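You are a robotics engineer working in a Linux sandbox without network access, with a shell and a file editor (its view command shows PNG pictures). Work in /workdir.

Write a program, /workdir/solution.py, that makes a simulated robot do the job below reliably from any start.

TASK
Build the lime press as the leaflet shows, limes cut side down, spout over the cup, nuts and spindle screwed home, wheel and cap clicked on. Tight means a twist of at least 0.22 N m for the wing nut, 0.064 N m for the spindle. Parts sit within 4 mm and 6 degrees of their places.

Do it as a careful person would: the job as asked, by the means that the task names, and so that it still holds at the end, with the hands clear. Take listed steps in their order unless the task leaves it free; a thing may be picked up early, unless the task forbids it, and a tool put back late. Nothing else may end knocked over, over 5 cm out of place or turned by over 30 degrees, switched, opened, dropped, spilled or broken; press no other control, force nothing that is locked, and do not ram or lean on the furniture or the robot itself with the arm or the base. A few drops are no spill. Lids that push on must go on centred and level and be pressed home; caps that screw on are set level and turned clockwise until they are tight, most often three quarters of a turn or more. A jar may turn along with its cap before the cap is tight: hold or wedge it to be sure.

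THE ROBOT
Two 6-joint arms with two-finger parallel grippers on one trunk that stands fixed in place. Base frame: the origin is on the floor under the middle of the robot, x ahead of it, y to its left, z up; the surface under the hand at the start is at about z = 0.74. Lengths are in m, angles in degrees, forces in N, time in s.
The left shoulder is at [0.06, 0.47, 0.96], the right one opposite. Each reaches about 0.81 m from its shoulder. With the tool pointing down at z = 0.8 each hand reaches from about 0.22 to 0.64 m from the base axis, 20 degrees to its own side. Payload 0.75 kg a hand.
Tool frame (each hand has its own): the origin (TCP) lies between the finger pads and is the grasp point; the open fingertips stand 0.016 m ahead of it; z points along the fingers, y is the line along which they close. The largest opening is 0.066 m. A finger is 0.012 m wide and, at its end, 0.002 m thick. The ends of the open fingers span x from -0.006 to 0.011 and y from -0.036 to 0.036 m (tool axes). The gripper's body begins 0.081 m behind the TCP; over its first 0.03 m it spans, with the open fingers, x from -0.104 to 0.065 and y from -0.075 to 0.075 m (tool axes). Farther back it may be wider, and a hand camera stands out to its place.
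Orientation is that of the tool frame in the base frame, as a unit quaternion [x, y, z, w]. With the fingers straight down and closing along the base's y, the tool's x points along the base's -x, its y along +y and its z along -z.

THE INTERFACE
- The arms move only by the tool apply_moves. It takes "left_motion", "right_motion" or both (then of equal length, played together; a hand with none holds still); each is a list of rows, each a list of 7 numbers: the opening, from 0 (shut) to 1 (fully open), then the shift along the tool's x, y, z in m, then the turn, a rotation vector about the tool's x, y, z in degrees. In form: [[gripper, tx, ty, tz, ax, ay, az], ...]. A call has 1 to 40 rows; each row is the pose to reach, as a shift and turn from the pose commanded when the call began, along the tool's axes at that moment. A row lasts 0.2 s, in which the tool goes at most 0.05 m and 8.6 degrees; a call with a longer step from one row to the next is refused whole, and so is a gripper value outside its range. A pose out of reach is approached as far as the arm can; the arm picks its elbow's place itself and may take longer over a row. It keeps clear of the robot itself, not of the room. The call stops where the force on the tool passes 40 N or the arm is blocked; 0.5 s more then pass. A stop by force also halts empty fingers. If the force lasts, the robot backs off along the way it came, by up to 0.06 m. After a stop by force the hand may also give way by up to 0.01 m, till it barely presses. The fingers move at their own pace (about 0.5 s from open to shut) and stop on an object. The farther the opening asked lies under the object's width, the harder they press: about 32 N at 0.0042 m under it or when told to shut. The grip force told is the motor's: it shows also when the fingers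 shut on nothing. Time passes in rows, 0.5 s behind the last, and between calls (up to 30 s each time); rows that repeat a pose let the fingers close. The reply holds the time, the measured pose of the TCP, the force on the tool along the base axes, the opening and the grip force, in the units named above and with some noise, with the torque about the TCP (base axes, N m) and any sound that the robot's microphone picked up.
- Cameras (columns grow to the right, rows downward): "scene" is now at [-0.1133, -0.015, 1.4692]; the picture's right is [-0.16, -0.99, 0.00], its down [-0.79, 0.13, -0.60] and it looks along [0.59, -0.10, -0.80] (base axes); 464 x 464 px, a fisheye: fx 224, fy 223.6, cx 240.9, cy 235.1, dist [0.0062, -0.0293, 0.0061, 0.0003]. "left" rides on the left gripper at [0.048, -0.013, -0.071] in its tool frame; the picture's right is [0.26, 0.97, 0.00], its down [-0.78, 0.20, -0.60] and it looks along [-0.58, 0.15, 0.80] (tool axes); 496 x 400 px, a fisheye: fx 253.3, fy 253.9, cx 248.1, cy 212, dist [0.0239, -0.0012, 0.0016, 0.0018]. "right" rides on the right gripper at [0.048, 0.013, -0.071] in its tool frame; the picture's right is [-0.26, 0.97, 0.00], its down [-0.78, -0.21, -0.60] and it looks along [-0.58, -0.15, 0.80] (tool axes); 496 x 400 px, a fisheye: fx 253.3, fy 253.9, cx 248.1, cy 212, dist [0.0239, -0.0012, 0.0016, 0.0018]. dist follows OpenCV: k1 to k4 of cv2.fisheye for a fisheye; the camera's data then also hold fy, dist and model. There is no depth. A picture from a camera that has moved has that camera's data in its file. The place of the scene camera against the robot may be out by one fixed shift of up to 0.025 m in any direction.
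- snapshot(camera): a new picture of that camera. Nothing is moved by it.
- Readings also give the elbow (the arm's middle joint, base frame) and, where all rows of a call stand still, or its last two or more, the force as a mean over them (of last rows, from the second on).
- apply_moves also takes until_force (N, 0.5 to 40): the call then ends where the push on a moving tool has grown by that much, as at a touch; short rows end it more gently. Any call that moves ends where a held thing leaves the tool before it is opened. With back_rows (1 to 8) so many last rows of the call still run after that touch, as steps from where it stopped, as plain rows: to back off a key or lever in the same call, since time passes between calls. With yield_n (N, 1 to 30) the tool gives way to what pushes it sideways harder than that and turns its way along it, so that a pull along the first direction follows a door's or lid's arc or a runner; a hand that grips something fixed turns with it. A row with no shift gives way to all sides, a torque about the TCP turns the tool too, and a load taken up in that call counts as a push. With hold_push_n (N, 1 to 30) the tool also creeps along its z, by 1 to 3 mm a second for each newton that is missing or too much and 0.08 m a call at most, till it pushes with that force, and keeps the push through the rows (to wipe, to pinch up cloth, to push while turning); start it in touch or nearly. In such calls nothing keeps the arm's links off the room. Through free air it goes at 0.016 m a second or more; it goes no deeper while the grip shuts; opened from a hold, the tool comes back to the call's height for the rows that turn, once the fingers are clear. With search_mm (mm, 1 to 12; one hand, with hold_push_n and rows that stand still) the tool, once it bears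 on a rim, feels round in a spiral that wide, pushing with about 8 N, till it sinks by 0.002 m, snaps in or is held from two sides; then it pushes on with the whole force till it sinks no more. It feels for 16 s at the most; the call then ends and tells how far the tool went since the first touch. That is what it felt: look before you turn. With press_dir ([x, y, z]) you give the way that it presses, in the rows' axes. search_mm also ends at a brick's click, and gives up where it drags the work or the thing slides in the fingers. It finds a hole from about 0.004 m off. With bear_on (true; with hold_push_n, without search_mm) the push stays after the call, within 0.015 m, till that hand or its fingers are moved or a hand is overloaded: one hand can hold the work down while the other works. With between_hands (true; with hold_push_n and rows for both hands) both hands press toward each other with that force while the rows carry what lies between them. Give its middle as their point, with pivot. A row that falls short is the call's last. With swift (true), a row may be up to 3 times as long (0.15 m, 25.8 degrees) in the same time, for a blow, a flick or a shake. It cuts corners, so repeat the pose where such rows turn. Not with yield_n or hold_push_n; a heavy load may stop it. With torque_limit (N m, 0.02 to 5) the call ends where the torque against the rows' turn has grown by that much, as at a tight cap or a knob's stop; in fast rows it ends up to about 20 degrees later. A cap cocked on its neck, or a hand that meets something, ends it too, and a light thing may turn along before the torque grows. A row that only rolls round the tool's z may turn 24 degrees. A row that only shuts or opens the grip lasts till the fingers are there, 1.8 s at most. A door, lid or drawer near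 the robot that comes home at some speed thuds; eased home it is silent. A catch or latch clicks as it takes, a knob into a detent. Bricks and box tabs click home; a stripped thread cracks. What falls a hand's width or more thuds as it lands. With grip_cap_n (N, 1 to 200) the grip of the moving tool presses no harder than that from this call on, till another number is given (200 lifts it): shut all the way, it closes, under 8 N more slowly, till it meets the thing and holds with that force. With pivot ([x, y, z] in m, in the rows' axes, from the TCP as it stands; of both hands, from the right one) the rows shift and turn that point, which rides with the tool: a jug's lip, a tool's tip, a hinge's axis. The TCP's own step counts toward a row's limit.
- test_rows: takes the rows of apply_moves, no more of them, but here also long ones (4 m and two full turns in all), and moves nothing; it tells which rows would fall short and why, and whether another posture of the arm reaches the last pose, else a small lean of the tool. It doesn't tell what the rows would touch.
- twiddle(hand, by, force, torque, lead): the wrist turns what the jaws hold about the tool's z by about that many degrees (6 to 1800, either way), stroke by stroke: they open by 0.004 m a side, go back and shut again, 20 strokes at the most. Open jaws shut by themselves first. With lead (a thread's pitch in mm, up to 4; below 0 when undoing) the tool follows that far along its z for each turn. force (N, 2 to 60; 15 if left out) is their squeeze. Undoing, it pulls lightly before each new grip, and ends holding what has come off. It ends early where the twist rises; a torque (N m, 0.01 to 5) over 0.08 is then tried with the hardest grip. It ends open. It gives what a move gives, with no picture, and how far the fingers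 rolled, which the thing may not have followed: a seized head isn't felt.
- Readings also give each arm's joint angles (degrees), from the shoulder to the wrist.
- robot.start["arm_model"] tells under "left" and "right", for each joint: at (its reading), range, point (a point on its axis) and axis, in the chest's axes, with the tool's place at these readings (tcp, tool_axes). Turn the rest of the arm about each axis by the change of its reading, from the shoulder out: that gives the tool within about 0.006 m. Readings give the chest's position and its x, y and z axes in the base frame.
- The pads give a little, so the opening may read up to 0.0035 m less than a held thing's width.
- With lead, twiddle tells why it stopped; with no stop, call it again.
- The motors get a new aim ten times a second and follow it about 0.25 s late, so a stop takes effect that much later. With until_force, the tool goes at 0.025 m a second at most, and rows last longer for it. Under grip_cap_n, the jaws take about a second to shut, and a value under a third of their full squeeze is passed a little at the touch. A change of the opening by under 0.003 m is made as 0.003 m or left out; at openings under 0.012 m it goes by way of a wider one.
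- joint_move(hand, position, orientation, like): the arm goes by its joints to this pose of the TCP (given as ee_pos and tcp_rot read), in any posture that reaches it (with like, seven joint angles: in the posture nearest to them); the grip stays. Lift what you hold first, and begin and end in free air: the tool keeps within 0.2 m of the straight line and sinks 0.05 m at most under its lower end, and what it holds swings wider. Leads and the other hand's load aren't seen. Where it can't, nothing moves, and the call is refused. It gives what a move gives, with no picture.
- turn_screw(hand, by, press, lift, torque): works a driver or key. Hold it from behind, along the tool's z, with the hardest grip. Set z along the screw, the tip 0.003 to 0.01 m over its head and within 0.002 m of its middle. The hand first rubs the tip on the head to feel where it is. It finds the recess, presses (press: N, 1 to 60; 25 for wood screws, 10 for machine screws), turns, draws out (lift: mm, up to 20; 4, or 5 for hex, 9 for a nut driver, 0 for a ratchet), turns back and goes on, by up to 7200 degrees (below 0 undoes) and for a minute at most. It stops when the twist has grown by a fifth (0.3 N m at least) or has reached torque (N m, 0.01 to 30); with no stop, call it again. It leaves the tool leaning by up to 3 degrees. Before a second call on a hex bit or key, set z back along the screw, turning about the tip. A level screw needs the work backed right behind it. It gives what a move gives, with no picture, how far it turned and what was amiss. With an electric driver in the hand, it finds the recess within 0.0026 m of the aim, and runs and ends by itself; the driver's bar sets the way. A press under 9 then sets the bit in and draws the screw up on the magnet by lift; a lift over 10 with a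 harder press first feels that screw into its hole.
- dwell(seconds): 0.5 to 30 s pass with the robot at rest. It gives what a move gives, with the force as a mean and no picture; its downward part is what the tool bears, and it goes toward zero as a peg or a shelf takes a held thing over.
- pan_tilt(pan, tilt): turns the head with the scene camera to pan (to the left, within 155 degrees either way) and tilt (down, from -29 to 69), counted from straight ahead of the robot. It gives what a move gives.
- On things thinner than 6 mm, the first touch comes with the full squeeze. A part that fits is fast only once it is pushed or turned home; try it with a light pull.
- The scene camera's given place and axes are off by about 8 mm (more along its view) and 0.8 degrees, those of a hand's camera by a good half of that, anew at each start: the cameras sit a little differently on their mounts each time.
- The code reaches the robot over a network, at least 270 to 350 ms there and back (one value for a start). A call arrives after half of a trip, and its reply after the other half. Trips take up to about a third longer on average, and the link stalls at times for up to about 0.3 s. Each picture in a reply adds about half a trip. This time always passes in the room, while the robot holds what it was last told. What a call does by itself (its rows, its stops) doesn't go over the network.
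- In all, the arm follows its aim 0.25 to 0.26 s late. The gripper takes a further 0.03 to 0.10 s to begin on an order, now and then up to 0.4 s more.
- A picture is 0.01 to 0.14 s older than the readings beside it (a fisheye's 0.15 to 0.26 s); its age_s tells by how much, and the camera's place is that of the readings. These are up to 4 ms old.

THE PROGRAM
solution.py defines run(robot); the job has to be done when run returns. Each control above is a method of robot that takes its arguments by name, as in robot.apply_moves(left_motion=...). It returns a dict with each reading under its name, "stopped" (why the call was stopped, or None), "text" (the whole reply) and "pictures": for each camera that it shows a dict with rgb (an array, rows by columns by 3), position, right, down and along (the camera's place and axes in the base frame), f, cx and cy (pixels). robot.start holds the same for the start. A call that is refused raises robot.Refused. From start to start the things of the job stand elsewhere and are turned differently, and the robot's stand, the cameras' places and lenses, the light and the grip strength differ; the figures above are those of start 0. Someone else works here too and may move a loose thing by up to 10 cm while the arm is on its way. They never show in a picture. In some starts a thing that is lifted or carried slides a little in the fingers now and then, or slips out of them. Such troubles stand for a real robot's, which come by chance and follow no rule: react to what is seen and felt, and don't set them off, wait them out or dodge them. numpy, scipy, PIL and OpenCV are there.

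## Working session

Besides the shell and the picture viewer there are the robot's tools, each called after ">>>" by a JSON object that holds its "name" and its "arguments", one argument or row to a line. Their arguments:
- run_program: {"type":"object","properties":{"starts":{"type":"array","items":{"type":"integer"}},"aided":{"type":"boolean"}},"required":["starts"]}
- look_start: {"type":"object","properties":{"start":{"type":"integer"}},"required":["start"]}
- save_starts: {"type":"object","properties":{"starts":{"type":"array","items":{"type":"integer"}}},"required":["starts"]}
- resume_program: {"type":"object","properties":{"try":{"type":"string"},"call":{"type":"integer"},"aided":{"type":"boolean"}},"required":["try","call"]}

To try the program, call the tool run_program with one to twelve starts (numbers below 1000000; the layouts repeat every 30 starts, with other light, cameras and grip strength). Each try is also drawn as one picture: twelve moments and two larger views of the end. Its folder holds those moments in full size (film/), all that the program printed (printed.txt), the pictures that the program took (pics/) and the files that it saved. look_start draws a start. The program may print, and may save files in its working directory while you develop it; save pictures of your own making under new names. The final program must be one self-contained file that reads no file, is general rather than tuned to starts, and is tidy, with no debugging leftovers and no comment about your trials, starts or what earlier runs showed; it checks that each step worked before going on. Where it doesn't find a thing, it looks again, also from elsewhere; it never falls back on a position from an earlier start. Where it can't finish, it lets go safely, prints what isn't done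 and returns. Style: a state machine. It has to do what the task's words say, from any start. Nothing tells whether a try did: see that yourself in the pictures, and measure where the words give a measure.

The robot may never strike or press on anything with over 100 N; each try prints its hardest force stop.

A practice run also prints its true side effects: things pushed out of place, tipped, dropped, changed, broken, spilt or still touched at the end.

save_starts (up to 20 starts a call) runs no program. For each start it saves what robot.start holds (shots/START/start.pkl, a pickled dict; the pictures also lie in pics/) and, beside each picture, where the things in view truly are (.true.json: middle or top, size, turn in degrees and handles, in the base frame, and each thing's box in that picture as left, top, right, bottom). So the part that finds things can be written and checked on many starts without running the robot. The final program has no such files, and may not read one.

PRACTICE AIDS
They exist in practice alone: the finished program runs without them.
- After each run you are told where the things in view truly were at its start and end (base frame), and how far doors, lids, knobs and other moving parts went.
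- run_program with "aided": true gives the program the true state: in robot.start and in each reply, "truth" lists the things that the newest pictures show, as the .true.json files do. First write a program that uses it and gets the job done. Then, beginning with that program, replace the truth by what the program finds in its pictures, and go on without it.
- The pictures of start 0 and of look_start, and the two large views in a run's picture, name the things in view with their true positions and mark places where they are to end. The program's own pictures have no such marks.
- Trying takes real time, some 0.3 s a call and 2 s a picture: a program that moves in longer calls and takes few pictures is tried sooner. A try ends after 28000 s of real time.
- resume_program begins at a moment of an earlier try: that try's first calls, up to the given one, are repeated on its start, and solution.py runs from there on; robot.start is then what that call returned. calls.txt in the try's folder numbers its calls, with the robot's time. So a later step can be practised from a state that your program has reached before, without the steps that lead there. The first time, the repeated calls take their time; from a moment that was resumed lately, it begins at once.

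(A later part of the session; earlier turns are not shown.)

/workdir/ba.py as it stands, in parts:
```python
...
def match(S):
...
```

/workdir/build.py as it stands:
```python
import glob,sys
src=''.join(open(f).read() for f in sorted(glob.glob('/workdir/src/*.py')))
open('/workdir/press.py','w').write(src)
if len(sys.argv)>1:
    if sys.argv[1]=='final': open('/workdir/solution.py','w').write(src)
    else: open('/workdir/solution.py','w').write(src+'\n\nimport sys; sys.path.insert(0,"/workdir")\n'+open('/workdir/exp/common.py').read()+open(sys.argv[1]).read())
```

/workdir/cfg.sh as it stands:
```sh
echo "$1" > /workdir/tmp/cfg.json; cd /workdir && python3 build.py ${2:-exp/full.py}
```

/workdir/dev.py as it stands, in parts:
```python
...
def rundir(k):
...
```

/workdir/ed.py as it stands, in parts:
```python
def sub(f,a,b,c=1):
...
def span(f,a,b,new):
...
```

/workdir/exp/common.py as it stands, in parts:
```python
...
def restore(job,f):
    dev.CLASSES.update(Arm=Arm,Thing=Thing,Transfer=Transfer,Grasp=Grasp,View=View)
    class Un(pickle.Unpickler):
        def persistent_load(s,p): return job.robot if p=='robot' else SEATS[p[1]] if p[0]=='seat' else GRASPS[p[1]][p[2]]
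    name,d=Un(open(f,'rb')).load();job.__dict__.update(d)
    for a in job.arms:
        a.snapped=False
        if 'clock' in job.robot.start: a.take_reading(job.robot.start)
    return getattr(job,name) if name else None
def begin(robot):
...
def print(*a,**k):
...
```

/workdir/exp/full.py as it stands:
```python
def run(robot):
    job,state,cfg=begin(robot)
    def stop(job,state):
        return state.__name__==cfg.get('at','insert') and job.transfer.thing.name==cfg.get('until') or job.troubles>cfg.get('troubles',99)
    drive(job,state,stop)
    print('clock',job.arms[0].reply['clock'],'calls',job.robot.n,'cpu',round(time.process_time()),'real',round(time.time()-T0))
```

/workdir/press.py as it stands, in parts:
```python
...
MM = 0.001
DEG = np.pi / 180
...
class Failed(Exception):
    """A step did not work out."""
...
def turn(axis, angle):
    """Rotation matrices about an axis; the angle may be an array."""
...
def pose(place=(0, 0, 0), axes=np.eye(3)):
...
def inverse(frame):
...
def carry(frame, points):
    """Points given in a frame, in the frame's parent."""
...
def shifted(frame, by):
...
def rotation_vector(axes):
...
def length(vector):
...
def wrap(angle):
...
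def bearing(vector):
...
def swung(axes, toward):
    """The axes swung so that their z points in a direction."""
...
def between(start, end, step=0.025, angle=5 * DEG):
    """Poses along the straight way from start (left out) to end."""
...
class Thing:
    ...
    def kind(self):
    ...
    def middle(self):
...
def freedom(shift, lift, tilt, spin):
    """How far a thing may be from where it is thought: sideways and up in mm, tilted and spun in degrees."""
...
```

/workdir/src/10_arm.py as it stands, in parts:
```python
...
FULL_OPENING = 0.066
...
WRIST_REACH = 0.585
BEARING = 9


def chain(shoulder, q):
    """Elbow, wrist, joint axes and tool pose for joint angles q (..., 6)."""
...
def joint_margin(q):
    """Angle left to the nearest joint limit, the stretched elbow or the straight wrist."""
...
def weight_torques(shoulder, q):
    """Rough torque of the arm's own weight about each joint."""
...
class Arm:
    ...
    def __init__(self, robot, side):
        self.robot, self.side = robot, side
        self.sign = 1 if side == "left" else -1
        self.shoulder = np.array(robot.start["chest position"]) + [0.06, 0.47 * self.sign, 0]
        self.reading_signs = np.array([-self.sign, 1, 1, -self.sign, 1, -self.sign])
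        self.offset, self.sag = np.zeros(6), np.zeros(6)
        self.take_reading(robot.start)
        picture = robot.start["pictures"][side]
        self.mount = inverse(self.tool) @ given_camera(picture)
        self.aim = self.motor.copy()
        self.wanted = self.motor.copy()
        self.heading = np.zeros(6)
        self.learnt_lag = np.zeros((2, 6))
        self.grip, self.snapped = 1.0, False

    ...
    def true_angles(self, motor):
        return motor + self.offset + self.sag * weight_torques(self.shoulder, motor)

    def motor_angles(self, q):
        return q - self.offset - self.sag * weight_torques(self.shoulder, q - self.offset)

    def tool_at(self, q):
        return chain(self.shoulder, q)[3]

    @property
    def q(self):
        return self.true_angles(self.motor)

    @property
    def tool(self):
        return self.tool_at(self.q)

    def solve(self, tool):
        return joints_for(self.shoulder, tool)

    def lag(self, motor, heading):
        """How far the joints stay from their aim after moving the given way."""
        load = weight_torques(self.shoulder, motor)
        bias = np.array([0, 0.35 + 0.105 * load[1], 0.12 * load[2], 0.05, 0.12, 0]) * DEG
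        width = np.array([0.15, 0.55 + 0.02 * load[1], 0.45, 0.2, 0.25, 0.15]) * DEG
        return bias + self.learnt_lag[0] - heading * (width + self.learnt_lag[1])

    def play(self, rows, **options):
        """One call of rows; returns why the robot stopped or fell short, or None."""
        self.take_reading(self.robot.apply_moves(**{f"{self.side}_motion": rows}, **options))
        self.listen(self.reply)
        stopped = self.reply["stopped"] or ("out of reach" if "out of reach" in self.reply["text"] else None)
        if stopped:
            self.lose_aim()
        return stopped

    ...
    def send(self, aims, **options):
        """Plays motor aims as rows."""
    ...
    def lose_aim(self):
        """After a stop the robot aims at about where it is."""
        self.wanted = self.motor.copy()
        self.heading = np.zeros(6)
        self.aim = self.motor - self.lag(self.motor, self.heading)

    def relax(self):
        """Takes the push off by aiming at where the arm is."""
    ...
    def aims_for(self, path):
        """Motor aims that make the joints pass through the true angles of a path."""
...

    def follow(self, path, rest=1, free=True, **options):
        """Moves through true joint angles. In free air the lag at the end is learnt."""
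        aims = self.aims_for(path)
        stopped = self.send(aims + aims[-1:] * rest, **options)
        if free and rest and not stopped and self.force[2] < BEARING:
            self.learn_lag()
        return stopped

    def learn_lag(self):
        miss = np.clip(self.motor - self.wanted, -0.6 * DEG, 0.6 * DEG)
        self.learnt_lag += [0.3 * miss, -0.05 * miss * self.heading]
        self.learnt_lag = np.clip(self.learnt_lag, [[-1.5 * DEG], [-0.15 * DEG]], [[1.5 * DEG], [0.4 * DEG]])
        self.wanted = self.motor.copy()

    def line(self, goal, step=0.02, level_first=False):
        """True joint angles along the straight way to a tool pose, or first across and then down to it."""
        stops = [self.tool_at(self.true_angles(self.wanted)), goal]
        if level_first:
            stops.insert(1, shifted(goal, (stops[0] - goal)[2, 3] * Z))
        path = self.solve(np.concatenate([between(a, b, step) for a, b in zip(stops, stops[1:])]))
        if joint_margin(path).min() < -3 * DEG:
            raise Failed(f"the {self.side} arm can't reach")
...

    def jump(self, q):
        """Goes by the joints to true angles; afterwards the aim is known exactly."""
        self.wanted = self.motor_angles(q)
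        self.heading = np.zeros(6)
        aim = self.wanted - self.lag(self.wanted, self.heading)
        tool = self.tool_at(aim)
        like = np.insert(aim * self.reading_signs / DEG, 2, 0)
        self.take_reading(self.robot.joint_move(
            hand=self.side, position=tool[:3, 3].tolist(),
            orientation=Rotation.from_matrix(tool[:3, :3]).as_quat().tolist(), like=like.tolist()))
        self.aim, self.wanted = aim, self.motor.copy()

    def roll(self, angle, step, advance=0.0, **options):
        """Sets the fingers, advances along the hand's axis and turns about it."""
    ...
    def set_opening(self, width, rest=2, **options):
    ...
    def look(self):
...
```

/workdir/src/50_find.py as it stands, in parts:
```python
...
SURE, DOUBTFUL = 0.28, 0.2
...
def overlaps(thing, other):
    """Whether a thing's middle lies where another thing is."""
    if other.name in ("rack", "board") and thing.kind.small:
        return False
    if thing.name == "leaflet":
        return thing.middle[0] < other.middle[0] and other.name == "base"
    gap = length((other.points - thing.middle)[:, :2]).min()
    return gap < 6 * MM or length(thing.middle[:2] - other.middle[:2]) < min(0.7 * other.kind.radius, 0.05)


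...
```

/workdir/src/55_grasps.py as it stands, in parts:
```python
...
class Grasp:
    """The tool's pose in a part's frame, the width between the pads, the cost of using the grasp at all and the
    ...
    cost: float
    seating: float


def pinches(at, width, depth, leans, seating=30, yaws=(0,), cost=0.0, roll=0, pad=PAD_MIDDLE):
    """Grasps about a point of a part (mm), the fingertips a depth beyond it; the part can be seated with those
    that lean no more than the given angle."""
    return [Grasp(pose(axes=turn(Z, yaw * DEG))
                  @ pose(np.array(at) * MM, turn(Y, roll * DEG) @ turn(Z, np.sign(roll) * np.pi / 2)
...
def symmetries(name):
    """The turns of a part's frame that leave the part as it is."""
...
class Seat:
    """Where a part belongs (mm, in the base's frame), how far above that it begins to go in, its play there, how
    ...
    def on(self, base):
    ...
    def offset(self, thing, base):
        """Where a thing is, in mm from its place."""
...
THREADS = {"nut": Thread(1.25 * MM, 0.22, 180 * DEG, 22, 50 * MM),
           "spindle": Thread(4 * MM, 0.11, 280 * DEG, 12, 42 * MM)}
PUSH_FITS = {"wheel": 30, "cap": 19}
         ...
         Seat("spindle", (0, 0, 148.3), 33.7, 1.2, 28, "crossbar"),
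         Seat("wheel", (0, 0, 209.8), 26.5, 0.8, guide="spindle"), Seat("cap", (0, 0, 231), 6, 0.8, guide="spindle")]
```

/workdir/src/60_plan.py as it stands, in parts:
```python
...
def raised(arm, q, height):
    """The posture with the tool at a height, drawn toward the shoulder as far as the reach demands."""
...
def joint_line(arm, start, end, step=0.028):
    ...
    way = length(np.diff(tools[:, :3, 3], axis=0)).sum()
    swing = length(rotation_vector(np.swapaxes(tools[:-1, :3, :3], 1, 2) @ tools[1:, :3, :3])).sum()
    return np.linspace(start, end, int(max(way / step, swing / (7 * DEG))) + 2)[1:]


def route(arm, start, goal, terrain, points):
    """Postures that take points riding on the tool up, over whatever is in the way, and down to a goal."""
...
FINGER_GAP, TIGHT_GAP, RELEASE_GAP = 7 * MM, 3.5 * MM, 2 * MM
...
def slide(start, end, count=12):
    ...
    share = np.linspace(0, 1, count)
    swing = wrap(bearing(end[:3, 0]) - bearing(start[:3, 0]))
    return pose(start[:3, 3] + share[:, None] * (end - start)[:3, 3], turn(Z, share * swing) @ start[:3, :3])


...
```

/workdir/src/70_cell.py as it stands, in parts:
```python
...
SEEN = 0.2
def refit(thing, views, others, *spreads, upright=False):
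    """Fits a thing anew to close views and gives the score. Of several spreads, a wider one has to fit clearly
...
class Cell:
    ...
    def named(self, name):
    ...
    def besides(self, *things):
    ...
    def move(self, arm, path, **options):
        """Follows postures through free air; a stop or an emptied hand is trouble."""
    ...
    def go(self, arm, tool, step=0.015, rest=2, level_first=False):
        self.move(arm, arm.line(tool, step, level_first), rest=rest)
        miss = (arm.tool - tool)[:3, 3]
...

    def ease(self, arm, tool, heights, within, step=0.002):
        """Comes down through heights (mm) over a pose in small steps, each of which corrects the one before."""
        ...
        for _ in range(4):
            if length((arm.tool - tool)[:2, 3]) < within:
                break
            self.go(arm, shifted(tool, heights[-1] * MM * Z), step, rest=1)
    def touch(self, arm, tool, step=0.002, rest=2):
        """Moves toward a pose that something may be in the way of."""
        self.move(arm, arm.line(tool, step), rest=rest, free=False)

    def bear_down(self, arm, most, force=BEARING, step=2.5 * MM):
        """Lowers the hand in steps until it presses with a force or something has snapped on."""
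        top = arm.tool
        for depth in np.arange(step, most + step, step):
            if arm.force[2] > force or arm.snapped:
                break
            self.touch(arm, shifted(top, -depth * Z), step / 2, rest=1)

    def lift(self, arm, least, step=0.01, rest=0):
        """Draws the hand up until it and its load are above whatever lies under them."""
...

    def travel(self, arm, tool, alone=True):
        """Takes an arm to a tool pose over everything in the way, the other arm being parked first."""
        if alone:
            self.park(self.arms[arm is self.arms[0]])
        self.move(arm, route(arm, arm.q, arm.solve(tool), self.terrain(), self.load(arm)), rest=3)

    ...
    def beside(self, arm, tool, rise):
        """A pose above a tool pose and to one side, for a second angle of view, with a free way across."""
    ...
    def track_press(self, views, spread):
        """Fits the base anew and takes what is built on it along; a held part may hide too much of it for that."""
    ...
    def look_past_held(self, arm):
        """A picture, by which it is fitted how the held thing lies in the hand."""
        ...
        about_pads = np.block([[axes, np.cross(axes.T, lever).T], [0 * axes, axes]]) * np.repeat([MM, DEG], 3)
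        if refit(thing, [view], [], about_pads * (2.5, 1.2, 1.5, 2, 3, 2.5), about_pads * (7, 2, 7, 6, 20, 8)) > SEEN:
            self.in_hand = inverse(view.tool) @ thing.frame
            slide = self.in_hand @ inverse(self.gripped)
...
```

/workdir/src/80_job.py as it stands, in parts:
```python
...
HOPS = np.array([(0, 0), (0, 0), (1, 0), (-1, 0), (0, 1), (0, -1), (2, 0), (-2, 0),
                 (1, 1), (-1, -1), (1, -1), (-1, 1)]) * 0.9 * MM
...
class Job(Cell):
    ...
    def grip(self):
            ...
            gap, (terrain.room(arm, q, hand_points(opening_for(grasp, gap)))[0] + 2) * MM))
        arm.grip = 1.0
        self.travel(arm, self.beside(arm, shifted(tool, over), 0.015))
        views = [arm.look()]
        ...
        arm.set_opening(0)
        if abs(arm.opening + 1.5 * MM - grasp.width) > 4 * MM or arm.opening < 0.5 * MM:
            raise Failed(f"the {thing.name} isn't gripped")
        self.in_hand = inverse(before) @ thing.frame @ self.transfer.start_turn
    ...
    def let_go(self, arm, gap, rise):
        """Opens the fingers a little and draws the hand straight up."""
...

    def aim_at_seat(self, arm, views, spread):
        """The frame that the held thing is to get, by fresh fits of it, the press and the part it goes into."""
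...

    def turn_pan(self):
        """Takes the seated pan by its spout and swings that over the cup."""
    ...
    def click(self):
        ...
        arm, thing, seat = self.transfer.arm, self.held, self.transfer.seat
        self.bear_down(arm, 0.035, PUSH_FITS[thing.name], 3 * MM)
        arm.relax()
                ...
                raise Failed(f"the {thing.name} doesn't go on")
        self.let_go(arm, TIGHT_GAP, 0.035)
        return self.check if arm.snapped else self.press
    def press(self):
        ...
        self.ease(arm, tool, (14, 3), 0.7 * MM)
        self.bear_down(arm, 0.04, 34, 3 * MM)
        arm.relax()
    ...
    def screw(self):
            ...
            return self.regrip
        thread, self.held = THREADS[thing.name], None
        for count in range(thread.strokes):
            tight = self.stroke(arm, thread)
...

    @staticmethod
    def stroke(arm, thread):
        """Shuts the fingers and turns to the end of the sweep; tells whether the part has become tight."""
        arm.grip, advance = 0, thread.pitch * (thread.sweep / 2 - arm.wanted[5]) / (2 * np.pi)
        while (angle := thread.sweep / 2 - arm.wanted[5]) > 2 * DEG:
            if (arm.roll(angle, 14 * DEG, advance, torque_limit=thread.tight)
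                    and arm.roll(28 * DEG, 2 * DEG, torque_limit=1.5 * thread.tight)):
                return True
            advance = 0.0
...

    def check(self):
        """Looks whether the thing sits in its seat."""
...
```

```bash
cd /workdir && cat ed.py; cat fitview.py; sed -n 1,135p src/20_view.py | grep -n "def \|class " 
```

```text
def sub(f,a,b,c=1):
    f='/workdir/'+f;s=open(f).read();assert a in s,(f,a);open(f,'w').write(s.replace(a,b) if c==0 else s.replace(a,b,c))
def span(f,a,b,new):
    f='/workdir/'+f;s=open(f).read();i=s.index(a);j=s.index(b,i+1) if b else len(s);open(f,'w').write(s[:i]+new+s[j:])
"""python3 fitview.py RUN n1,n2,.. [name] [width_m] : pictures with fitted overlay (fit whose last view is n)"""
import sys,pickle,cv2,numpy as np,off,press as P
from dev import rundir,snaps
def fits(run):
    f=open(rundir(run)+'/fits.pkl','rb');out=[]
    while True:
        try: out.append(pickle.load(f))
        except EOFError: return out
class A: pass
def view(run,rec,S=None):
    n,frame,tool,op,side,mount=rec;S=S or {s['n']:s for s in snaps(run)};s=S[n]
    pic=dict(s['c']);pic['rgb']=cv2.imread(s['file'])[...,::-1];v=P.View(pic);v.frame=frame;v.tool=tool;v.opening=op;a=A();a.mount=mount;a.side=side;v.arm=a;v.n=n;return v
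if __name__=='__main__':
    import os;os.system('rm -f /workdir/tmp/a.png')
    run=sys.argv[1];F=fits(run);ims=[];name=sys.argv[3] if len(sys.argv)>3 else None;w=float(sys.argv[4]) if len(sys.argv)>4 else None
    plain=len(sys.argv)>5
    for n in map(int,sys.argv[2].split(',')):
        n=min({v[0] for f in F for v in f['views']},key=lambda k:abs(k-n))
        fs=[f for f in F if n in [v[0] for v in f['views']]];fs=[f for f in fs if f['views'][-1][0]==n] or fs
        last={}
        for f in fs: last[f['name'],f['held']]=f
        v=view(run,next(r for r in fs[0]['views'] if r[0]==n));items=[(P.KINDS[f['name']],f['frame']) for f in last.values()]
        c=[P.carry(f['frame'],P.KINDS[f['name']].middle) for f in last.values() if f['name']==name]
        ims.append(off.overlay(v,items,c[0] if c else None,w,size=500))
        if plain: ims.append(off.overlay(v,[],c[0] if c else None,w,size=500))
    off.tile(ims,3 if not plain else 4)
5:def given_camera(picture):
10:def above(value, limit, width):
15:def tints(image, window):
31:def edge_tensor(image):
39:class View:
42:    def __init__(self, picture, arm=None):
52:    def locate(self):
57:    def eye(self):
60:    def stretch(self, angle):
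64:    def pixels(self, points, frame=None):
71:    def local_rays(self, pixels):
78:    def on_level(self, pixels, height):
82:    def sample(self, image, pixels):
87:    def gradients(self):
91:    def tints(self):
94:    def edge_strength(self, pixels, normals, offsets):
103:    def shows(self, pixels):
108:    def clear_mask(self):
134:def on_finger(points_mm, side, opening):
```

```bash
cd /workdir && python3 mont.py 031 1021,1043,1118,1138 2 0.9
```

```text
(no output)
```

View /workdir/tmp/a.png

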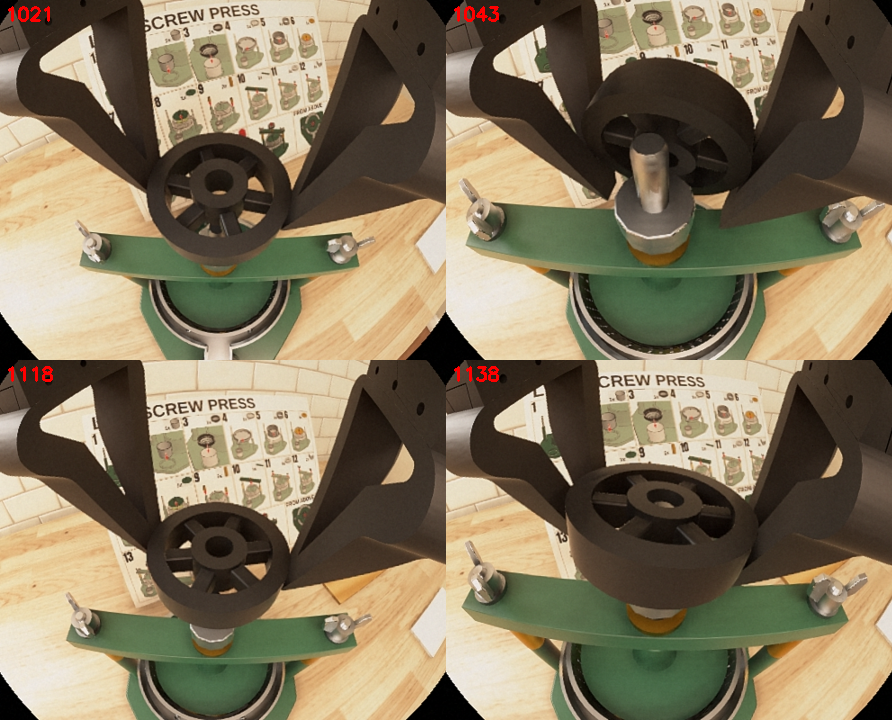

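```bash
cd /workdir && cp -r src tmp/src_031 && cat > tmp/e1.py <<'E'
from ed import *
A='src/10_arm.py';C='src/70_cell.py';J='src/80_job.py';F='src/50_find.py';G='src/55_grasps.py';P='src/60_plan.py'
sub(A,"BEARING = 9\n","BEARING = 9\nSTICKING = np.array([0.12, 0.74, 0.37, 0.1, 0.19, 0.15]) * DEG\nDROOP = np.array([(0, 0.1, 0, 0, 0.07, 0), (0, 0.165, 0.135, 1, 0.7, 0)]) * DEG\n")
sub(A,"""        self.learnt_lag = np.zeros((2, 6))
        self.grip, self.snapped = 1.0, False""","""        self.learnt_lag = np.zeros(6)
        self.grip, self.snapped, self.adrift = 1.0, False, True""")
span(A,"        load = weight_torques(self.shoulder, motor)\n","\n    def play","""        return DROOP[0] + DROOP[1] * weight_torques(self.shoulder, motor) + self.learnt_lag - heading * STICKING
""")
sub(A,'''        """After a stop the robot aims at about where it is."""
        self.wanted = self.motor.copy()
        self.heading = np.zeros(6)
''','''        """After a stop the robot aims at about where it is."""
        self.wanted, self.heading, self.adrift = self.motor.copy(), np.zeros(6), True
''')
span(A,"    def follow(self","    def jump(",'''    def follow(self, path, rest=1, free=True, **options):
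        """Moves through true joint angles. A move in free air begins where the arm is, not where it was meant to
        be, and the lag at its end is learnt."""
        if free:
            self.wanted = self.motor.copy()
        aims = self.aims_for(path)
        stopped = self.send(aims + aims[-1:] * rest, **options)
        if free and rest and not stopped and self.force[2] < BEARING:
            miss = np.clip(self.motor - self.wanted, -0.6 * DEG, 0.6 * DEG)
            self.learnt_lag = np.clip(self.learnt_lag + 0.25 * miss, -0.8 * DEG, 0.8 * DEG)
        return stopped

    def line(self, start, goal, step=0.02, level_first=False):
        """True joint angles along the straight way between tool poses, or first across and then down."""
        stops = [start, shifted(goal, (start - goal)[2, 3] * Z), goal] if level_first else [start, goal]
        path = self.solve(np.concatenate([between(a, b, step) for a, b in zip(stops, stops[1:])]))
        if joint_margin(path).min() < -3 * DEG:
            raise Failed(f"the {self.side} arm can't reach")
        return path

''')
sub(A,"""        self.wanted = self.motor_angles(q)
        self.heading = np.zeros(6)
        aim = self.wanted - self.lag(self.wanted, self.heading)
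""","""        self.heading, self.adrift = np.zeros(6), False
        aim = self.motor_angles(q) - self.lag(q, self.heading)
""")
sub(A,'''    def solve(self, tool):
''','''    @property
    def intended(self):
        return self.tool_at(self.true_angles(self.wanted))

    def solve(self, tool):
''')
sub(C,"arm.line(tool, step, level_first), rest=rest)","arm.line(arm.tool, tool, step, level_first), rest=rest)")
sub(C,"arm.line(tool, step), rest=rest, free=False)","arm.line(arm.intended, tool, step), rest=rest, free=False)")
sub(C,"            if length((arm.tool - tool)[:2, 3]) < within:\n","            if length((arm.tool - tool)[:2, 3]) < within or arm.force[2] > BEARING:\n")
span(C,"    def bear_down(","    def lift(",'''    def bear_down(self, arm, most, force=BEARING, step=2.5 * MM):
        """Lowers the hand in steps until it presses with a force, has sunk so far, or something has snapped on."""
        top = arm.tool
        for depth in np.arange(step, most + force / STIFFNESS, step):
            if arm.force[2] > force or arm.snapped or (top - arm.tool)[2, 3] > most:
                break
            self.touch(arm, shifted(top, -depth * Z), step / 2, rest=1)

''')
sub(A,"BEARING = 9\n","BEARING, STIFFNESS = 9, 0.9 / MM\n")
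sub(C,'''    def travel(self, arm, tool, alone=True):
''','''    @staticmethod
    def regain_aim(arm):
        """Makes the aim of an arm that was stopped known again, a little higher up."""
        if arm.adrift:
            arm.jump(raised(arm, arm.q, arm.tool[2, 3] + 0.008))

    def travel(self, arm, tool, alone=True):
''')
sub(C,"""        self.move(arm, route(""","""        self.regain_aim(arm)
        self.move(arm, route(""")
sub(C,"""        if refit(thing, [view], [], about_pads * (2.5, 1.2, 1.5, 2, 3, 2.5), about_pads * (7, 2, 7, 6, 20, 8)) > SEEN:
""","""        spreads = about_pads * (2.5, 1.2, 1.5, 2, 3, 2.5), about_pads * (7, 2, 7, 6, 20, 8)
        thing.score = refit(thing, [view], [], *spreads)
        if thing.score > SEEN:
""")
# overlaps
sub(F,"""    gap = length((other.points - thing.middle)[:, :2]).min()
    return gap < 6 * MM or length(thing.middle[:2] - other.middle[:2]) < min(0.7 * other.kind.radius, 0.05)
""","""    gap, half_width = length((other.points - thing.middle)[:, :2]).min(), np.ptp(other.kind.corners, axis=0)[:2].min() / 2
    return gap < 6 * MM or length(thing.middle[:2] - other.middle[:2]) < min(0.8 * half_width, 0.05)
""")
sub(G,'''0.8, guide="spindle"), Seat("cap", (0, 0, 231), 6, 0.8, guide="spindle")]''','''0.8, guide="crossbar"), Seat("cap", (0, 0, 231), 6, 0.8, guide="wheel")]''')
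# job
sub(J,"""        if abs(arm.opening + 1.5 * MM - grasp.width) > 4 * MM or arm.opening < 0.5 * MM:
""","""        if not grasp.holds(arm, 7 * MM if thing.name == "lime" else 4 * MM):
""")
sub(G,"""    seating: float

""","""    seating: float

    def holds(self, arm, within):
        \"\"\"Whether an arm's shut fingers stand about as far apart as they should.\"\"\"
        return abs(arm.opening + 1.5 * MM - self.width) < within and arm.opening > 0.5 * MM

""")
span(J,"    def aim_at_seat(","    def turn_pan(",'''    def aim_at_seat(self, views, spread):
        """The frame that the held thing is to get, by fresh fits of the press and of the part it goes into."""
        seat = self.transfer.seat
        self.track_press(views, spread)
        goal = seat.on(self.base) @ self.transfer.end_turn
        for guide in self.named(seat.guide):
            home, top = guide.seat.on(self.base), guide.kind.corners[:, 2].max() * Z
            start = guide.frame = pose(carry(guide.frame, top), swung(guide.frame[:3, :3], home[:3, 2])) @ pose(-top)
            if refit(guide, views, self.besides(self.held), freedom(1.5, 0.7, 0.3, 0.3)) < SURE:
                guide.frame = start
            goal[:2, 3] += (carry(guide.frame, top) - carry(home, top))[:2]
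        return goal

    def insert(self):
        """Brings the held thing over its seat, lines it up by sight and lowers it in."""
        arm, thing, seat = self.transfer.arm, self.held, self.transfer.seat

        def tool(height, shift=np.zeros(3)):
            return goal @ pose(height * MM * Z) @ inverse(self.in_hand) @ pose(shift)

        self.tries[seat] += 1
        arm.snapped = False
        goal = seat.on(self.base) @ self.transfer.end_turn
        self.travel(arm, self.beside(arm, tool(seat.entry + 10), 0.018))
        views = [self.look_past_held(arm)]
        goal = self.aim_at_seat(views, freedom(8, 4, 0.7, 2))
        probe = max(seat.release, seat.entry - 5)
        for count, hop in enumerate(HOPS):
            shift = np.array([*hop, 0])
            self.go(arm, tool(seat.entry + 9), 0.008, rest=3, level_first=count == 0)
            views = [views[0], self.look_past_held(arm)]
            goal = self.aim_at_seat(views, freedom(1.5, 1.5, 0.4, 0.5))
            self.ease(arm, tool(seat.entry, shift), (5.5, 2.5), seat.play * 0.55 * MM)
            self.touch(arm, tool(probe - 1, shift))
            if self.height_over(goal, arm) < (seat.entry + probe) / 2 * MM or arm.snapped:
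                break
        else:
            raise Failed(f"the {thing.name} doesn't go in")
        if thing.name in THREADS:
            self.bear_down(arm, probe * MM)
            return self.screw
        if probe > seat.release:
            self.touch(arm, tool(seat.release - 1, shift), 0.005)
        if thing.name in PUSH_FITS:
            return self.click
        self.let_go(arm, RELEASE_GAP if thing.name == "lime" else TIGHT_GAP, (seat.entry - seat.release + 25) * MM)
        return self.check

    def height_over(self, goal, arm):
        """How high the held thing is over a frame, counting what it has given way in the fingers on the way down."""
        thing, was, score = self.held, self.in_hand, self.held.score
        self.look_past_held(arm)
        if thing.score < min(0.55 * score, SEEN):
            raise Failed(f"the {thing.name} has shifted in the fingers")
        feet = thing.kind.corners[thing.kind.corners[:, 2] < 1.5 * MM]
        before, after = (carry(inverse(goal) @ arm.tool @ in_hand, feet)[:, 2] for in_hand in (was, self.in_hand))
        return before.mean() + max((after - before).max() - 1 * MM, 0)

''')
span(J,"        self.bear_down(arm, 0.035, PUSH_FITS","        self.let_go(arm, TIGHT_GAP, 0.035)",'''        self.bear_down(arm, 5 * MM, PUSH_FITS[thing.name], 3 * MM)
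        arm.relax()
        if not arm.snapped:
            thing.frame = seat.on(self.base) @ pose(2 * MM * Z)
            if refit(thing, [arm.look()], self.things, freedom(2, 4, 3, 1)) < SURE or seat.offset(thing, self.base)[2] > 5:
                raise Failed(f"the {thing.name} doesn't go on")
            self.in_hand = inverse(arm.tool) @ thing.frame
''')
sub(J,"self.bear_down(arm, 0.04, 34, 3 * MM)","self.bear_down(arm, 0.012, 34, 3 * MM)")
span(J,"        thread, self.held = THREADS[thing.name], None\n","    def check(",'''        thread, self.held, twists = THREADS[thing.name], None, 0
        for count in range(thread.strokes):
            angle, arm.grip = max(thread.sweep / 2 - arm.wanted[5], 0), 0
            resisted = self.stroke(angle, 14 * DEG, thread.tight)
            if not grasp.holds(arm, 4 * MM):
                raise Failed(f"the {thing.name} isn't gripped")
            arm.grip = thread.opening / FULL_OPENING
            arm.roll(-np.pi * (arm.wanted[5] > 60 * DEG) if resisted else -thread.sweep, 23 * DEG)
            if resisted or count % 3 == 0:
                self.follow_thread(arm, thing, grasp)
            if resisted and self.stroke(70 * DEG, 2 * DEG, 1.5 * thread.tight):
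                twists += 1
                if grasp.holds(arm, 1.4 * MM * twists):
                    arm.set_opening(thread.opening)
                    self.lift(arm, 0.03, rest=3)
                    return self.check
        raise Failed(f"the {thing.name} doesn't get tight")

    def stroke(self, angle, step, torque):
        """Shuts the fingers and turns a threaded part; tells whether the twist has grown by a torque."""
        arm, thing = self.transfer.arm, self.transfer.thing
        lead, start, arm.grip = THREADS[thing.name].pitch / (2 * np.pi), arm.motor[5], 0
        stopped = arm.roll(angle, step, lead * angle * (step > 5 * DEG), torque_limit=torque)
        turned = arm.motor[5] - start
        thing.frame = thing.frame @ pose(-lead * turned * Z, turn(Z, -turned))
        return bool(stopped)

    def follow_thread(self, arm, thing, grasp):
        """Looks how far a threaded part has got and sets the open fingers about it anew."""
        self.regain_aim(arm)
        views = [arm.look()]
        self.track_press(views, freedom(2, 1.5, 0.4, 0.5))
        thing.frame[:2, 3] = self.transfer.seat.on(self.base)[:2, 3]
        if refit(thing, views, self.things, freedom(1, 2, 0.5, 8), freedom(1, 3, 0.5, 30), upright=True) < SEEN:
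            raise Failed(f"the {thing.name} isn't on its thread")
        tools = thing.frame @ symmetries(thing.name) @ grasp.tool
        tool = tools[(tools[:, :3, 0] @ arm.tool[:3, 0]).argmax()]
        for _ in range(3):
            self.go(arm, pose(tool[:3, 3], swung(tool[:3, :3], -Z)), 0.002, rest=1)
            if length((arm.tool - tool)[:3, 3]) < 1.6 * MM:
                break
        arm.relax()

''')
sub(J,"            angle, arm.grip = max(thread.sweep / 2 - arm.wanted[5], 0), 0\n            resisted = self.stroke(angle, 14 * DEG, thread.tight)\n","            resisted = self.stroke(max(thread.sweep / 2 - arm.wanted[5], 0), 14 * DEG, thread.tight)\n")
sub(P,"""    swing = length(rotation_vector(np.swapaxes(tools[:-1, :3, :3], 1, 2) @ tools[1:, :3, :3])).sum()
    return np.linspace(start, end, int(max(way / step, swing / (7 * DEG))) + 2)[1:]""","""    spin = length(rotation_vector(np.swapaxes(tools[:-1, :3, :3], 1, 2) @ tools[1:, :3, :3])).sum()
    return np.linspace(start, end, int(max(way / step, spin / (7 * DEG))) + 2)[1:]""")
sub(P,"""    swing = wrap(bearing(end[:3, 0]) - bearing(start[:3, 0]))
    return pose(start[:3, 3] + share[:, None] * (end - start)[:3, 3], turn(Z, share * swing) @ start[:3, :3])""","""    spin = wrap(bearing(end[:3, 0]) - bearing(start[:3, 0]))
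    return pose(start[:3, 3] + share[:, None] * (end - start)[:3, 3], turn(Z, share * spin) @ start[:3, :3])""")
E
python3 tmp/e1.py && grep -n "bear_down\|\.line(\|learnt_lag" src/* exp/*.py mock.py | cut -c1-150; cat mock.py
```

```text
src/10_arm.py:82:        self.learnt_lag = np.zeros(6)
src/10_arm.py:127:        return DROOP[0] + DROOP[1] * weight_torques(self.shoulder, motor) + self.learnt_lag - heading * STICKING
src/10_arm.py:184:            self.learnt_lag = np.clip(self.learnt_lag + 0.25 * miss, -0.8 * DEG, 0.8 * DEG)
src/70_cell.py:71:        self.move(arm, arm.line(arm.tool, tool, step, level_first), rest=rest)
src/70_cell.py:87:        self.move(arm, arm.line(arm.intended, tool, step), rest=rest, free=False)
src/70_cell.py:89:    def bear_down(self, arm, most, force=BEARING, step=2.5 * MM):
src/80_job.py:59:            self.bear_down(self.transfer.arm, 0.35, step=8 * MM)
src/80_job.py:321:            self.bear_down(arm, probe * MM)
src/80_job.py:354:        self.bear_down(arm, 5 * MM, PUSH_FITS[thing.name], 3 * MM)
src/80_job.py:372:        self.bear_down(arm, 0.012, 34, 3 * MM)
exp/prec.py:17:    _print(np.round(a.learnt_lag/DEG,2).tolist())
exp/x2.py:8:    job.bear_down(arm,0.014,28,0.002);job.look_past_held(arm);note(job,f'pushed {arm.clicked}',arm)
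exp/x2.py:14:    job.bear_down(arm,0.02,30,0.002);note(job,f'pressed {arm.clicked}',arm)
exp/x4.py:8:    job.bear_down(arm,0.030,24,0.002);job.look_past_held(arm);note(job,f'pushed {arm.clicked}',arm)
exp/x4.py:14:    job.bear_down(arm,0.022,32,0.002);note(job,f'pressed {arm.clicked}',arm);arm.look()
"""python3 mock.py : runs solution.py (harness build) from the checkpoint in tmp/cfg.json on a kinematic mock; fits always succeed"""
import os,sys,json,pickle,numpy as np,time
sys.path.insert(0,'/workdir');os.makedirs('/workdir/runs/mock',exist_ok=True);os.chdir('/workdir/runs/mock')
import solution as S,dev
from scipy.spatial.transform import Rotation as Rot
class Refused(Exception): pass
class Mock:
    Refused=Refused
    def __init__(s):
        s.s0=pickle.load(open('/workdir/shots/0/start.pkl','rb'));s.start={'pictures':{}};s.clock=0;s.aim={};s.op={};s.rolled=0
    def reply(s,stopped=None):
        r=dict(clock=s.clock,stopped=stopped,text='',pictures={})
        for a in S.JOB.arms:
            h=a.side;q=s.aim.setdefault(h,a.aim.copy());m=q+a.lag(q,a.heading)*1.0;e,_,_,t=S.chain(a.shoulder,m)
            r.update({h+'_joint angles':np.insert(m*a.reading_signs/S.DEG,2,0),h+'_ee_pos':t[:3,3],h+'_tcp_rot':Rot.from_matrix(t[:3,:3]).as_quat(),h+'_elbow':e,h+'_opening':s.op.setdefault(h,a.opening),h+'_grip_force':0,h+'_contact_force':[0,0,0],h+'_moment':[0,0,0]})
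        return r
    def apply_moves(s,**kw):
        stop=None;s.clock+=.85
        for a in S.JOB.arms:
            rows=kw.get(a.side+'_motion')
            if not rows: continue
            json.dumps(kw);assert 1<=len(rows)<=40;rows=np.array(rows);assert np.isfinite(rows).all()
            q=s.aim.setdefault(a.side,a.aim.copy());T=a.tool_at(q)@S.pose(rows[:,1:4],Rot.from_rotvec(rows[:,4:],degrees=True).as_matrix())
            d=S.inverse(np.array([a.tool_at(q),*T[:-1]]))@T;pure=not rows[:,[1,2,4,5]].any()
            if S.length(d[:,:3,3]).max()>.05 or S.length(S.rotation_vector(d[:,:3,:3])).max()>(24 if pure else 8.6)*S.DEG: raise Refused('step')
            n=a.solve(T[-1]);n[5]=q[5]+rows[-1,6]*S.DEG if pure else n[5];assert np.isfinite(n).all() and abs(n[5])<181*S.DEG,n
            s.aim[a.side]=n;s.clock+=.2*len(rows);t=S.JOB.transfer
            w=.0076 if not t or not t.grasp else t.grasp.width
            s.op[a.side]=rows[-1,0]*.066 if rows[-1,0]>0 else w-.0005
            if 'torque_limit' in kw:
                s.rolled+=rows[-1,6]
                if s.rolled>700: stop='torque';s.rolled=690 if s.rolled<2000 and rows[-1,6]>40 else 0
        r=s.reply(stop)
        if S.JOB.transfer and S.JOB.transfer.thing.name=='wheel' and S.JOB.transfer.seat and S.JOB.arms[0].tool[2,3]<.955 and S.JOB.held and S.JOB.tries[S.JOB.transfer.seat]: r['heard']='snap'
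        return r
    def joint_move(s,hand,position,orientation,like):
        a=S.JOB.arms[hand=='right'];s.aim[hand]=np.delete(like,2)*S.DEG*a.reading_signs;return s.reply()
    def snapshot(s,camera): s.clock+=.3;return {'pictures':{camera:s.s0['pictures'][camera]}}
S.fit_pose=lambda shape,frame,*a,**k:(frame.copy(),.5);S.judge=S.explore=lambda t,*a:.5-S.length(t.middle-S.JOB.base.middle)
def aim(pan,v):
    if not hasattr(aim,"n"): aim.n=1;pan.frame=pan.frame@S.pose(axes=S.turn(S.Z,-.5))
S.aim_spout=aim
if __name__=='__main__': S.run(Mock())
```

```bash
cd /workdir && cat > tmp/e2.py <<'E'
from ed import *
A='src/10_arm.py';C='src/70_cell.py';J='src/80_job.py'
sub(A,"""-0.8 * DEG, 0.8 * DEG)
""","""-0.8 * DEG, 0.8 * DEG)
            self.wanted = self.motor.copy()
""")
sub(J,"lead * angle * (step > 5 * DEG)","lead * angle")
sub(J,"""        self.tries[seat] += 1
        arm.snapped = False
""","""        self.tries[seat] += 1
""")
sub(J,"""        arm.grip = 1.0
        self.travel(arm, self.beside(arm, shifted(tool, over), 0.015))""","""        arm.grip, arm.snapped = 1.0, False
        self.travel(arm, self.beside(arm, shifted(tool, over), 0.015))""")
sub(J,"""        before, after = (carry(inverse(goal) @ arm.tool @ in_hand, feet)[:, 2] for in_hand in (was, self.in_hand))
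        return before.mean() + max((after - before).max() - 1 * MM, 0)
""","""        before, after = inverse(goal) @ arm.tool @ np.array([was, self.in_hand])
        return before[2, 3] + max((carry(after, feet) - carry(before, feet))[:, 2].max() - 1 * MM, 0)
""")
sub(J,"""            self.touch(arm, tool(probe - 1, shift))
""","""            home = tool(seat.release - 1, shift)
            self.touch(arm, tool(probe - 1, shift))
""")
sub(J,"self.touch(arm, tool(seat.release - 1, shift), 0.005)","self.touch(arm, home, 0.005)")
sub('exp/common.py',"        a.snapped=False\n","        a.snapped=False\n        if a.learnt_lag.ndim==2: a.learnt_lag=np.zeros(6);a.adrift=True\n")
E
python3 tmp/e2.py; ls runs/027_start0 | grep ck_ | tr '\n' ' '; bash cfg.sh '{"resume":["025",959],"state":"choose"}'; ls runs/025_start0/ck_959.pkl; python3 mock.py | tail -5;  python3 tr.py mock | cut -c1-200
```

```text
ck_1028.pkl ck_1032.pkl ck_1042.pkl ck_1052.pkl ck_1063.pkl ck_1079.pkl ck_1090.pkl ck_1110.pkl ck_1114.pkl ck_1124.pkl ck_1126.pkl ck_1130.pkl ck_1139.pkl ck_1144.pkl ck_1172.pkl ck_1176.pkl ck_1204.pkl ck_1232.pkl ck_1237.pkl ck_1238.pkl ck_960.pkl ck_966.pkl ck_976.pkl ck_988.pkl runs/025_start0/ck_959.pkl
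the press is built; the cap may not be quite home
clock 463.60000000000264 calls 1218 cpu 18 real 16

959 right spindle stage w28 lean110. |971 put_down.
978 left spindle seat w28 lean40. |988 insert............. |1008 screw |1008 regrip. |1018 screw |1034 check CHECK spindle [ 0.3 -0. 0. ] [-0.2 -0.3 47.4] True
1039 right wheel stage w56 lean20. |1049 put_down.
1056 left wheel seat w56 lean0. |1066 insert.. |1075 click |1078 check CHECK wheel [-0. 0. 0.] [0. 0.3 0. ] True
1082 right cap stage w18 lean0. |1092 put_down.
1099 left cap seat w18 lean0. |1109 insert.. |1118 click.. |1124 press..... |1135 check CHECK cap [-0.1 0. 0. ] [0. 0.3 0. ] False
1139 left cap seat w18 lean0. |1148 insert.. |1157 click.. |1163 press..... |1174 check CHECK cap [-0.1 0. 0. ] [0. 0.3 0. ] False
1178 left cap seat w18 lean0. |1187 insert.. |1196 click.. |1202 press..... |1213 check CHECK cap [-0.1 0. 0. ] [0. 0.3 0. ] True |1217 finish |1218 report PRINT the press is built the cap may not be 
```

```bash
cd /workdir && cat > tmp/brk.py <<'E'
import sys,re,collections,dev
sys.path.insert(0,'/workdir')
L=open(dev.rundir(sys.argv[1])+'/trace.txt').read().split('\n');hi=int(sys.argv[2]) if len(sys.argv)>2 else 1e9
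S=collections.defaultdict(lambda:[0,0,0]);K=collections.defaultdict(lambda:[0,0,0]);st='survey';t0=r0=n0=0
for l in L:
    m=re.match(r'(\d+) (\d+)s/(\d+) +(.*)',l)
    if not m: continue
    n,t,r=map(int,m.groups()[:3]);w=m[4].split()
    if n>hi: break
    k=w[0] if w[0] not in 'lr' else 'open' if w[1]=='open' else 'touch' if w[2]=='TOUCH' else 'long' if int(w[1])>12 else 'short'
    for D,key in((S,st),(K,k)): D[key][0]+=n-n0;D[key][1]+=t-t0;D[key][2]+=r-r0
    t0,r0,n0=t,r,n
    if w[0]=='STATE': st=w[1]
print(dict(S));print(dict(K))
E
PYTHONPATH=$PYTHONPATH:/workdir python3 tmp/brk.py 031 1029
```

```text
{'survey': [38, 81, 61], 'locate': [22, 131, 131], 'choose': [10, 33, 66], 'search': [94, 292, 180], 'pick': [346, 877, 514], 'recover': [7, 13, 10], 'drag': [17, 55, 44], 'insert': [210, 453, 457], 'check': [80, 118, 96], 'put_down': [85, 183, 165], 'screw': [99, 297, 418], 'regrip': [21, 42, 28]}
{'STATE': [6, 0, 63], 'short': [381, 851, 517], 'long': [220, 1148, 727], "[('pan',": [2, 0, 4], 'fit': [173, 0, 189], 'PRINT': [0, 0, 0], '[]': [3, 0, 6], 'open': [86, 137, 107], 'touch': [89, 180, 172], 'CHECK': [0, 0, 0], 'roll': [69, 259, 384], "[('spindle',": [0, 0, 1]}
```

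```bash
cd /workdir && bash cfg.sh '{"troubles":8}'
```

```text
(no output)
```

>>> {"name": "run_program", "arguments": {
  "starts": [55]
}}

```text
start 55: the program ran to its end; ended at 2412 s after 1025 calls; force stops 0; side effects: none; picture: runs/032_start55/film.png
truly, at the start (base frame, m): screw press base middle [0.442, 0.006, 0.837], turned 0.0 degrees; juice cup middle [0.274, -0.106, 0.76], turned -57.0 degrees; pip strainer middle [0.258, 0.125, 0.751], turned -83.0 degrees; juice pan middle [0.499, 0.249, 0.754], turned -86.0 degrees; slotted press ring middle [0.683, 0.396, 0.765], turned -4.0 degrees; brass sieve middle [0.42, 0.478, 0.752], turned 73.0 degrees; lime half middle [0.303, -0.26, 0.761], turned -88.0 degrees; lime half middle [0.275, -0.322, 0.761], turned 78.0 degrees; lime half middle [0.309, -0.506, 0.753], turned -45.0 degrees; press plate middle [0.314, 0.267, 0.759], turned -62.0 degrees; crossbar middle [0.386, -0.258, 0.75], turned -89.0 degrees; brass sleeve middle [0.341, -0.14, 0.765], turned -117.0 degrees; washer middle [0.481, -0.294, 0.757], turned -90.0 degrees; brass sleeve middle [0.508, -0.468, 0.765], turned 76.0 degrees; washer middle [0.481, -0.334, 0.757], turned -90.0 degrees; wing nut middle [0.421, -0.517, 0.748], turned 3.0 degrees
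truly, at the end (base frame, m): screw press base middle [0.332, 0.08, 0.837], turned 3.0 degrees; juice cup middle [0.335, 0.011, 0.774], turned -9.0 degrees; pip strainer middle [0.335, 0.012, 0.794], turned -140.0 degrees; juice pan middle [0.331, 0.107, 0.82], turned 3.0 degrees; slotted press ring middle [0.331, 0.122, 0.841], turned -122.0 degrees; brass sieve middle [0.332, 0.122, 0.828], turned 32.0 degrees; press plate middle [0.333, 0.12, 0.865], turned -73.0 degrees; crossbar middle [0.33, 0.121, 0.912], turned 4.0 degrees; washer middle [0.236, 0.116, 0.919], turned -33.0 degrees; wing nut middle [0.423, 0.127, 0.932], turned -24.0 degrees; wing nut middle [0.235, 0.116, 0.932], turned -23.0 degrees; spindle middle [0.33, 0.121, 0.932], turned -174.0 degrees; hand wheel middle [0.33, 0.121, 0.958], turned 80.0 degrees; end cap middle [0.33, 0.121, 0.976], turned -41.0 degrees; small lime board middle [0.305, -0.325, 0.744], turned -88.0 degrees; parts board middle [0.506, -0.273, 0.757], turned -90.0 degrees
the press is built
clock 2411.8 calls 1025 cpu 182 real 2087
```

```bash
cd /workdir; python3 tr.py 032 | cut -c1-260; grep -h -A1 "stopped in" runs/032_start55/trace.txt | grep roll | cut -c1-110
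```

```text
 |0 survey |38 locate [('rack', 0.3), ('spindle', 0.32)] missing ['cap'] |42 search |69 locate [('rack', 0.3), ('spindle', 0.32)] missing []
74 left strainer stage w55 lean0. |84 put_down. |91 drag
108 left cup seat w50 lean15. |117 insert. |127 check CHECK cup [-1. 0.2 -0.3] [ 0.1 -0.3 -0. ] True
131 left strainer seat w55 lean0. |140 insert.. |151 check CHECK strainer [-1.8 0. -0.4] [ 0.1 -0.3 -0. ] True
159 left pan seat w3 lean0. |169 insert.. |180 check CHECK pan [0.4 1. 0.5] [ 0.1 -0.1 0.2] True
184 left ring seat w4 lean0. |194 insert.. |205 check CHECK ring [ 1.7 -0.1 -0.2] [-0. -0.1 -0. ] True
209 left sieve seat w11 lean0. |221 insert.. |232 check CHECK sieve [ 0.3 0.7 -0.6] [ 0.2 -0. -0. ] True |236 check CHECK pan [0.4 0.9 0.1] [0.2 0.1 0.4] True
240 right lime stage w44 lean0. |251 put_down.
258 left lime seat w44 lean25. |268 insert.. |280 check CHECK lime [-2.6 0.5 -0.2] [ 0.1 0.1 -0. ] True
284 right lime stage w44 lean0. |296 put_down.
303 left lime seat w44 lean25. |313 insert.. |325 check CHECK lime [0.8 0.9 0.8] [ 0. -0.2 -0. ] True
329 right lime stage w44 lean0. |343 put_down.
350 left lime seat w44 lean25. |360 insert.. |371 check CHECK lime [-1.8 -1.5 0.7] [-0. 0. -0.] True
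375 left plate seat w23 lean0. |384 insert.. |395 check CHECK plate [2. 1.7 0.5] [ 0.2 -0.2 0. ] True |399 check CHECK pan [0.3 0.8 0.5] [ 0.1 -0. 0.2] True
403 right sleeve stage w18 lean0. |413 put_down.
420 left sleeve seat w18 lean0. |432 insert.. |445 check CHECK sleeve [0. 0.5 0.1] [ 0.2 0.2 -0. ] True
449 right sleeve stage w18 lean0. |460 put_down.
467 left sleeve seat w18 lean0. |477 insert.. |490 check CHECK sleeve [-0.7 0. 0.1] [ 0.2 -0.1 -0. ] True
494 right crossbar stage w30 lean0. |504 put_down.
511 left crossbar seat w30 lean10. |524 insert.. |537 check CHECK crossbar [ 0.1 -0.1 -0.2] [ 0.2 -0.1 -0.1] True
541 right washer stage w21 lean10. |551 put_down.
558 left washer seat w21 lean0. |568 insert... |590 check CHECK washer [-0.2 -0.1 -0. ] [ 0.3 -0.2 0. ] True
594 right washer stage w21 lean10. |604 put_down.
611 left washer seat w21 lean0. |621 insert.. |633 check CHECK washer [-1.2 -0.2 1.9] [-0.2 1. 0. ] True
637 right nut stage w17 lean10. |647 put_down.
654 left nut seat w17 lean0. |664 insert... |678 screw |725 check CHECK nut [-0.1 0.6 0.3] [ -0.1 0.2 -62.3] True
730 right nut stage w39 lean40. |740 put_down.
747 left nut seat w17 lean0. |760 insert.... |782 screw |827 check CHECK nut [0. 0.2 0.3] [ 0.1 0.3 -55.3] True
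832 right spindle stage w28 lean90. |843 put_down.
850 left spindle seat w28 lean50. |860 insert........ |875 screw |875 regrip. |885 screw |910 check CHECK spindle [ 1.1 2. -0.5] [ 1.1 0.5 -66.3] True
915 right wheel stage w56 lean20. |929 put_down.
938 left wheel seat w56 lean10. |948 insert.. |959 click..... ['heard: snap'] |967 check CHECK wheel [ 0.2 0.3 -0.2] [ 0.1 -0.1 0. ] True
971 right cap stage w18 lean30. |987 put_down.
995 left cap seat w18 lean0. |1005 insert.. |1015 click.. ['heard: snap'] |1020 check CHECK cap [-0.2 0.4 -2.7] [-0.5 -0.2 -0. ] True |1024 finish |1025 report PRINT the press is built PRINT clock 2411.8 calls 1025 cpu 182 real 2087
716 1698s/1402    roll 180@14 q6 -90->-25 z199.3 Mz-0.12 Fz-1.1 op14.8 stopped in row 8 (left hand): the torqu
717 1699s/1404    roll -0@23 q6 -25->-26 z199.6 Mz-0.06 Fz-1.0 op49.7  
723 1714s/1418    roll 70@2 q6 -47->-8 z198.4 Mz0.02 Fz0.0 op15.7 stopped in row 25 (left hand): the torque gr
819 1944s/1644    roll 180@14 q6 -90->-5 z199.7 Mz-0.07 Fz0.5 op14.8 stopped in row 9 (left hand): the torque 
820 1946s/1646    roll -0@23 q6 -5->-5 z199.7 Mz0.03 Fz-0.1 op49.8  
825 1958s/1664    roll 70@2 q6 -27->5 z198.3 Mz0.03 Fz0.7 op14.8 stopped in row 22 (left hand): the torque gre
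902 2157s/1869    roll 280@14 q6 -140->-40 z214.7 Mz-0.15 Fz0.4 op26.7 stopped in row 11 (left hand): the torq
903 2158s/1870    roll -0@23 q6 -40->-41 z214.8 Mz-0.04 Fz-1.2 op41.9  
908 2167s/1878    roll 70@2 q6 -46->-38 z214.4 Mz-0.15 Fz-0.6 op26.7 stopped in row 9 (left hand): the torque 
```

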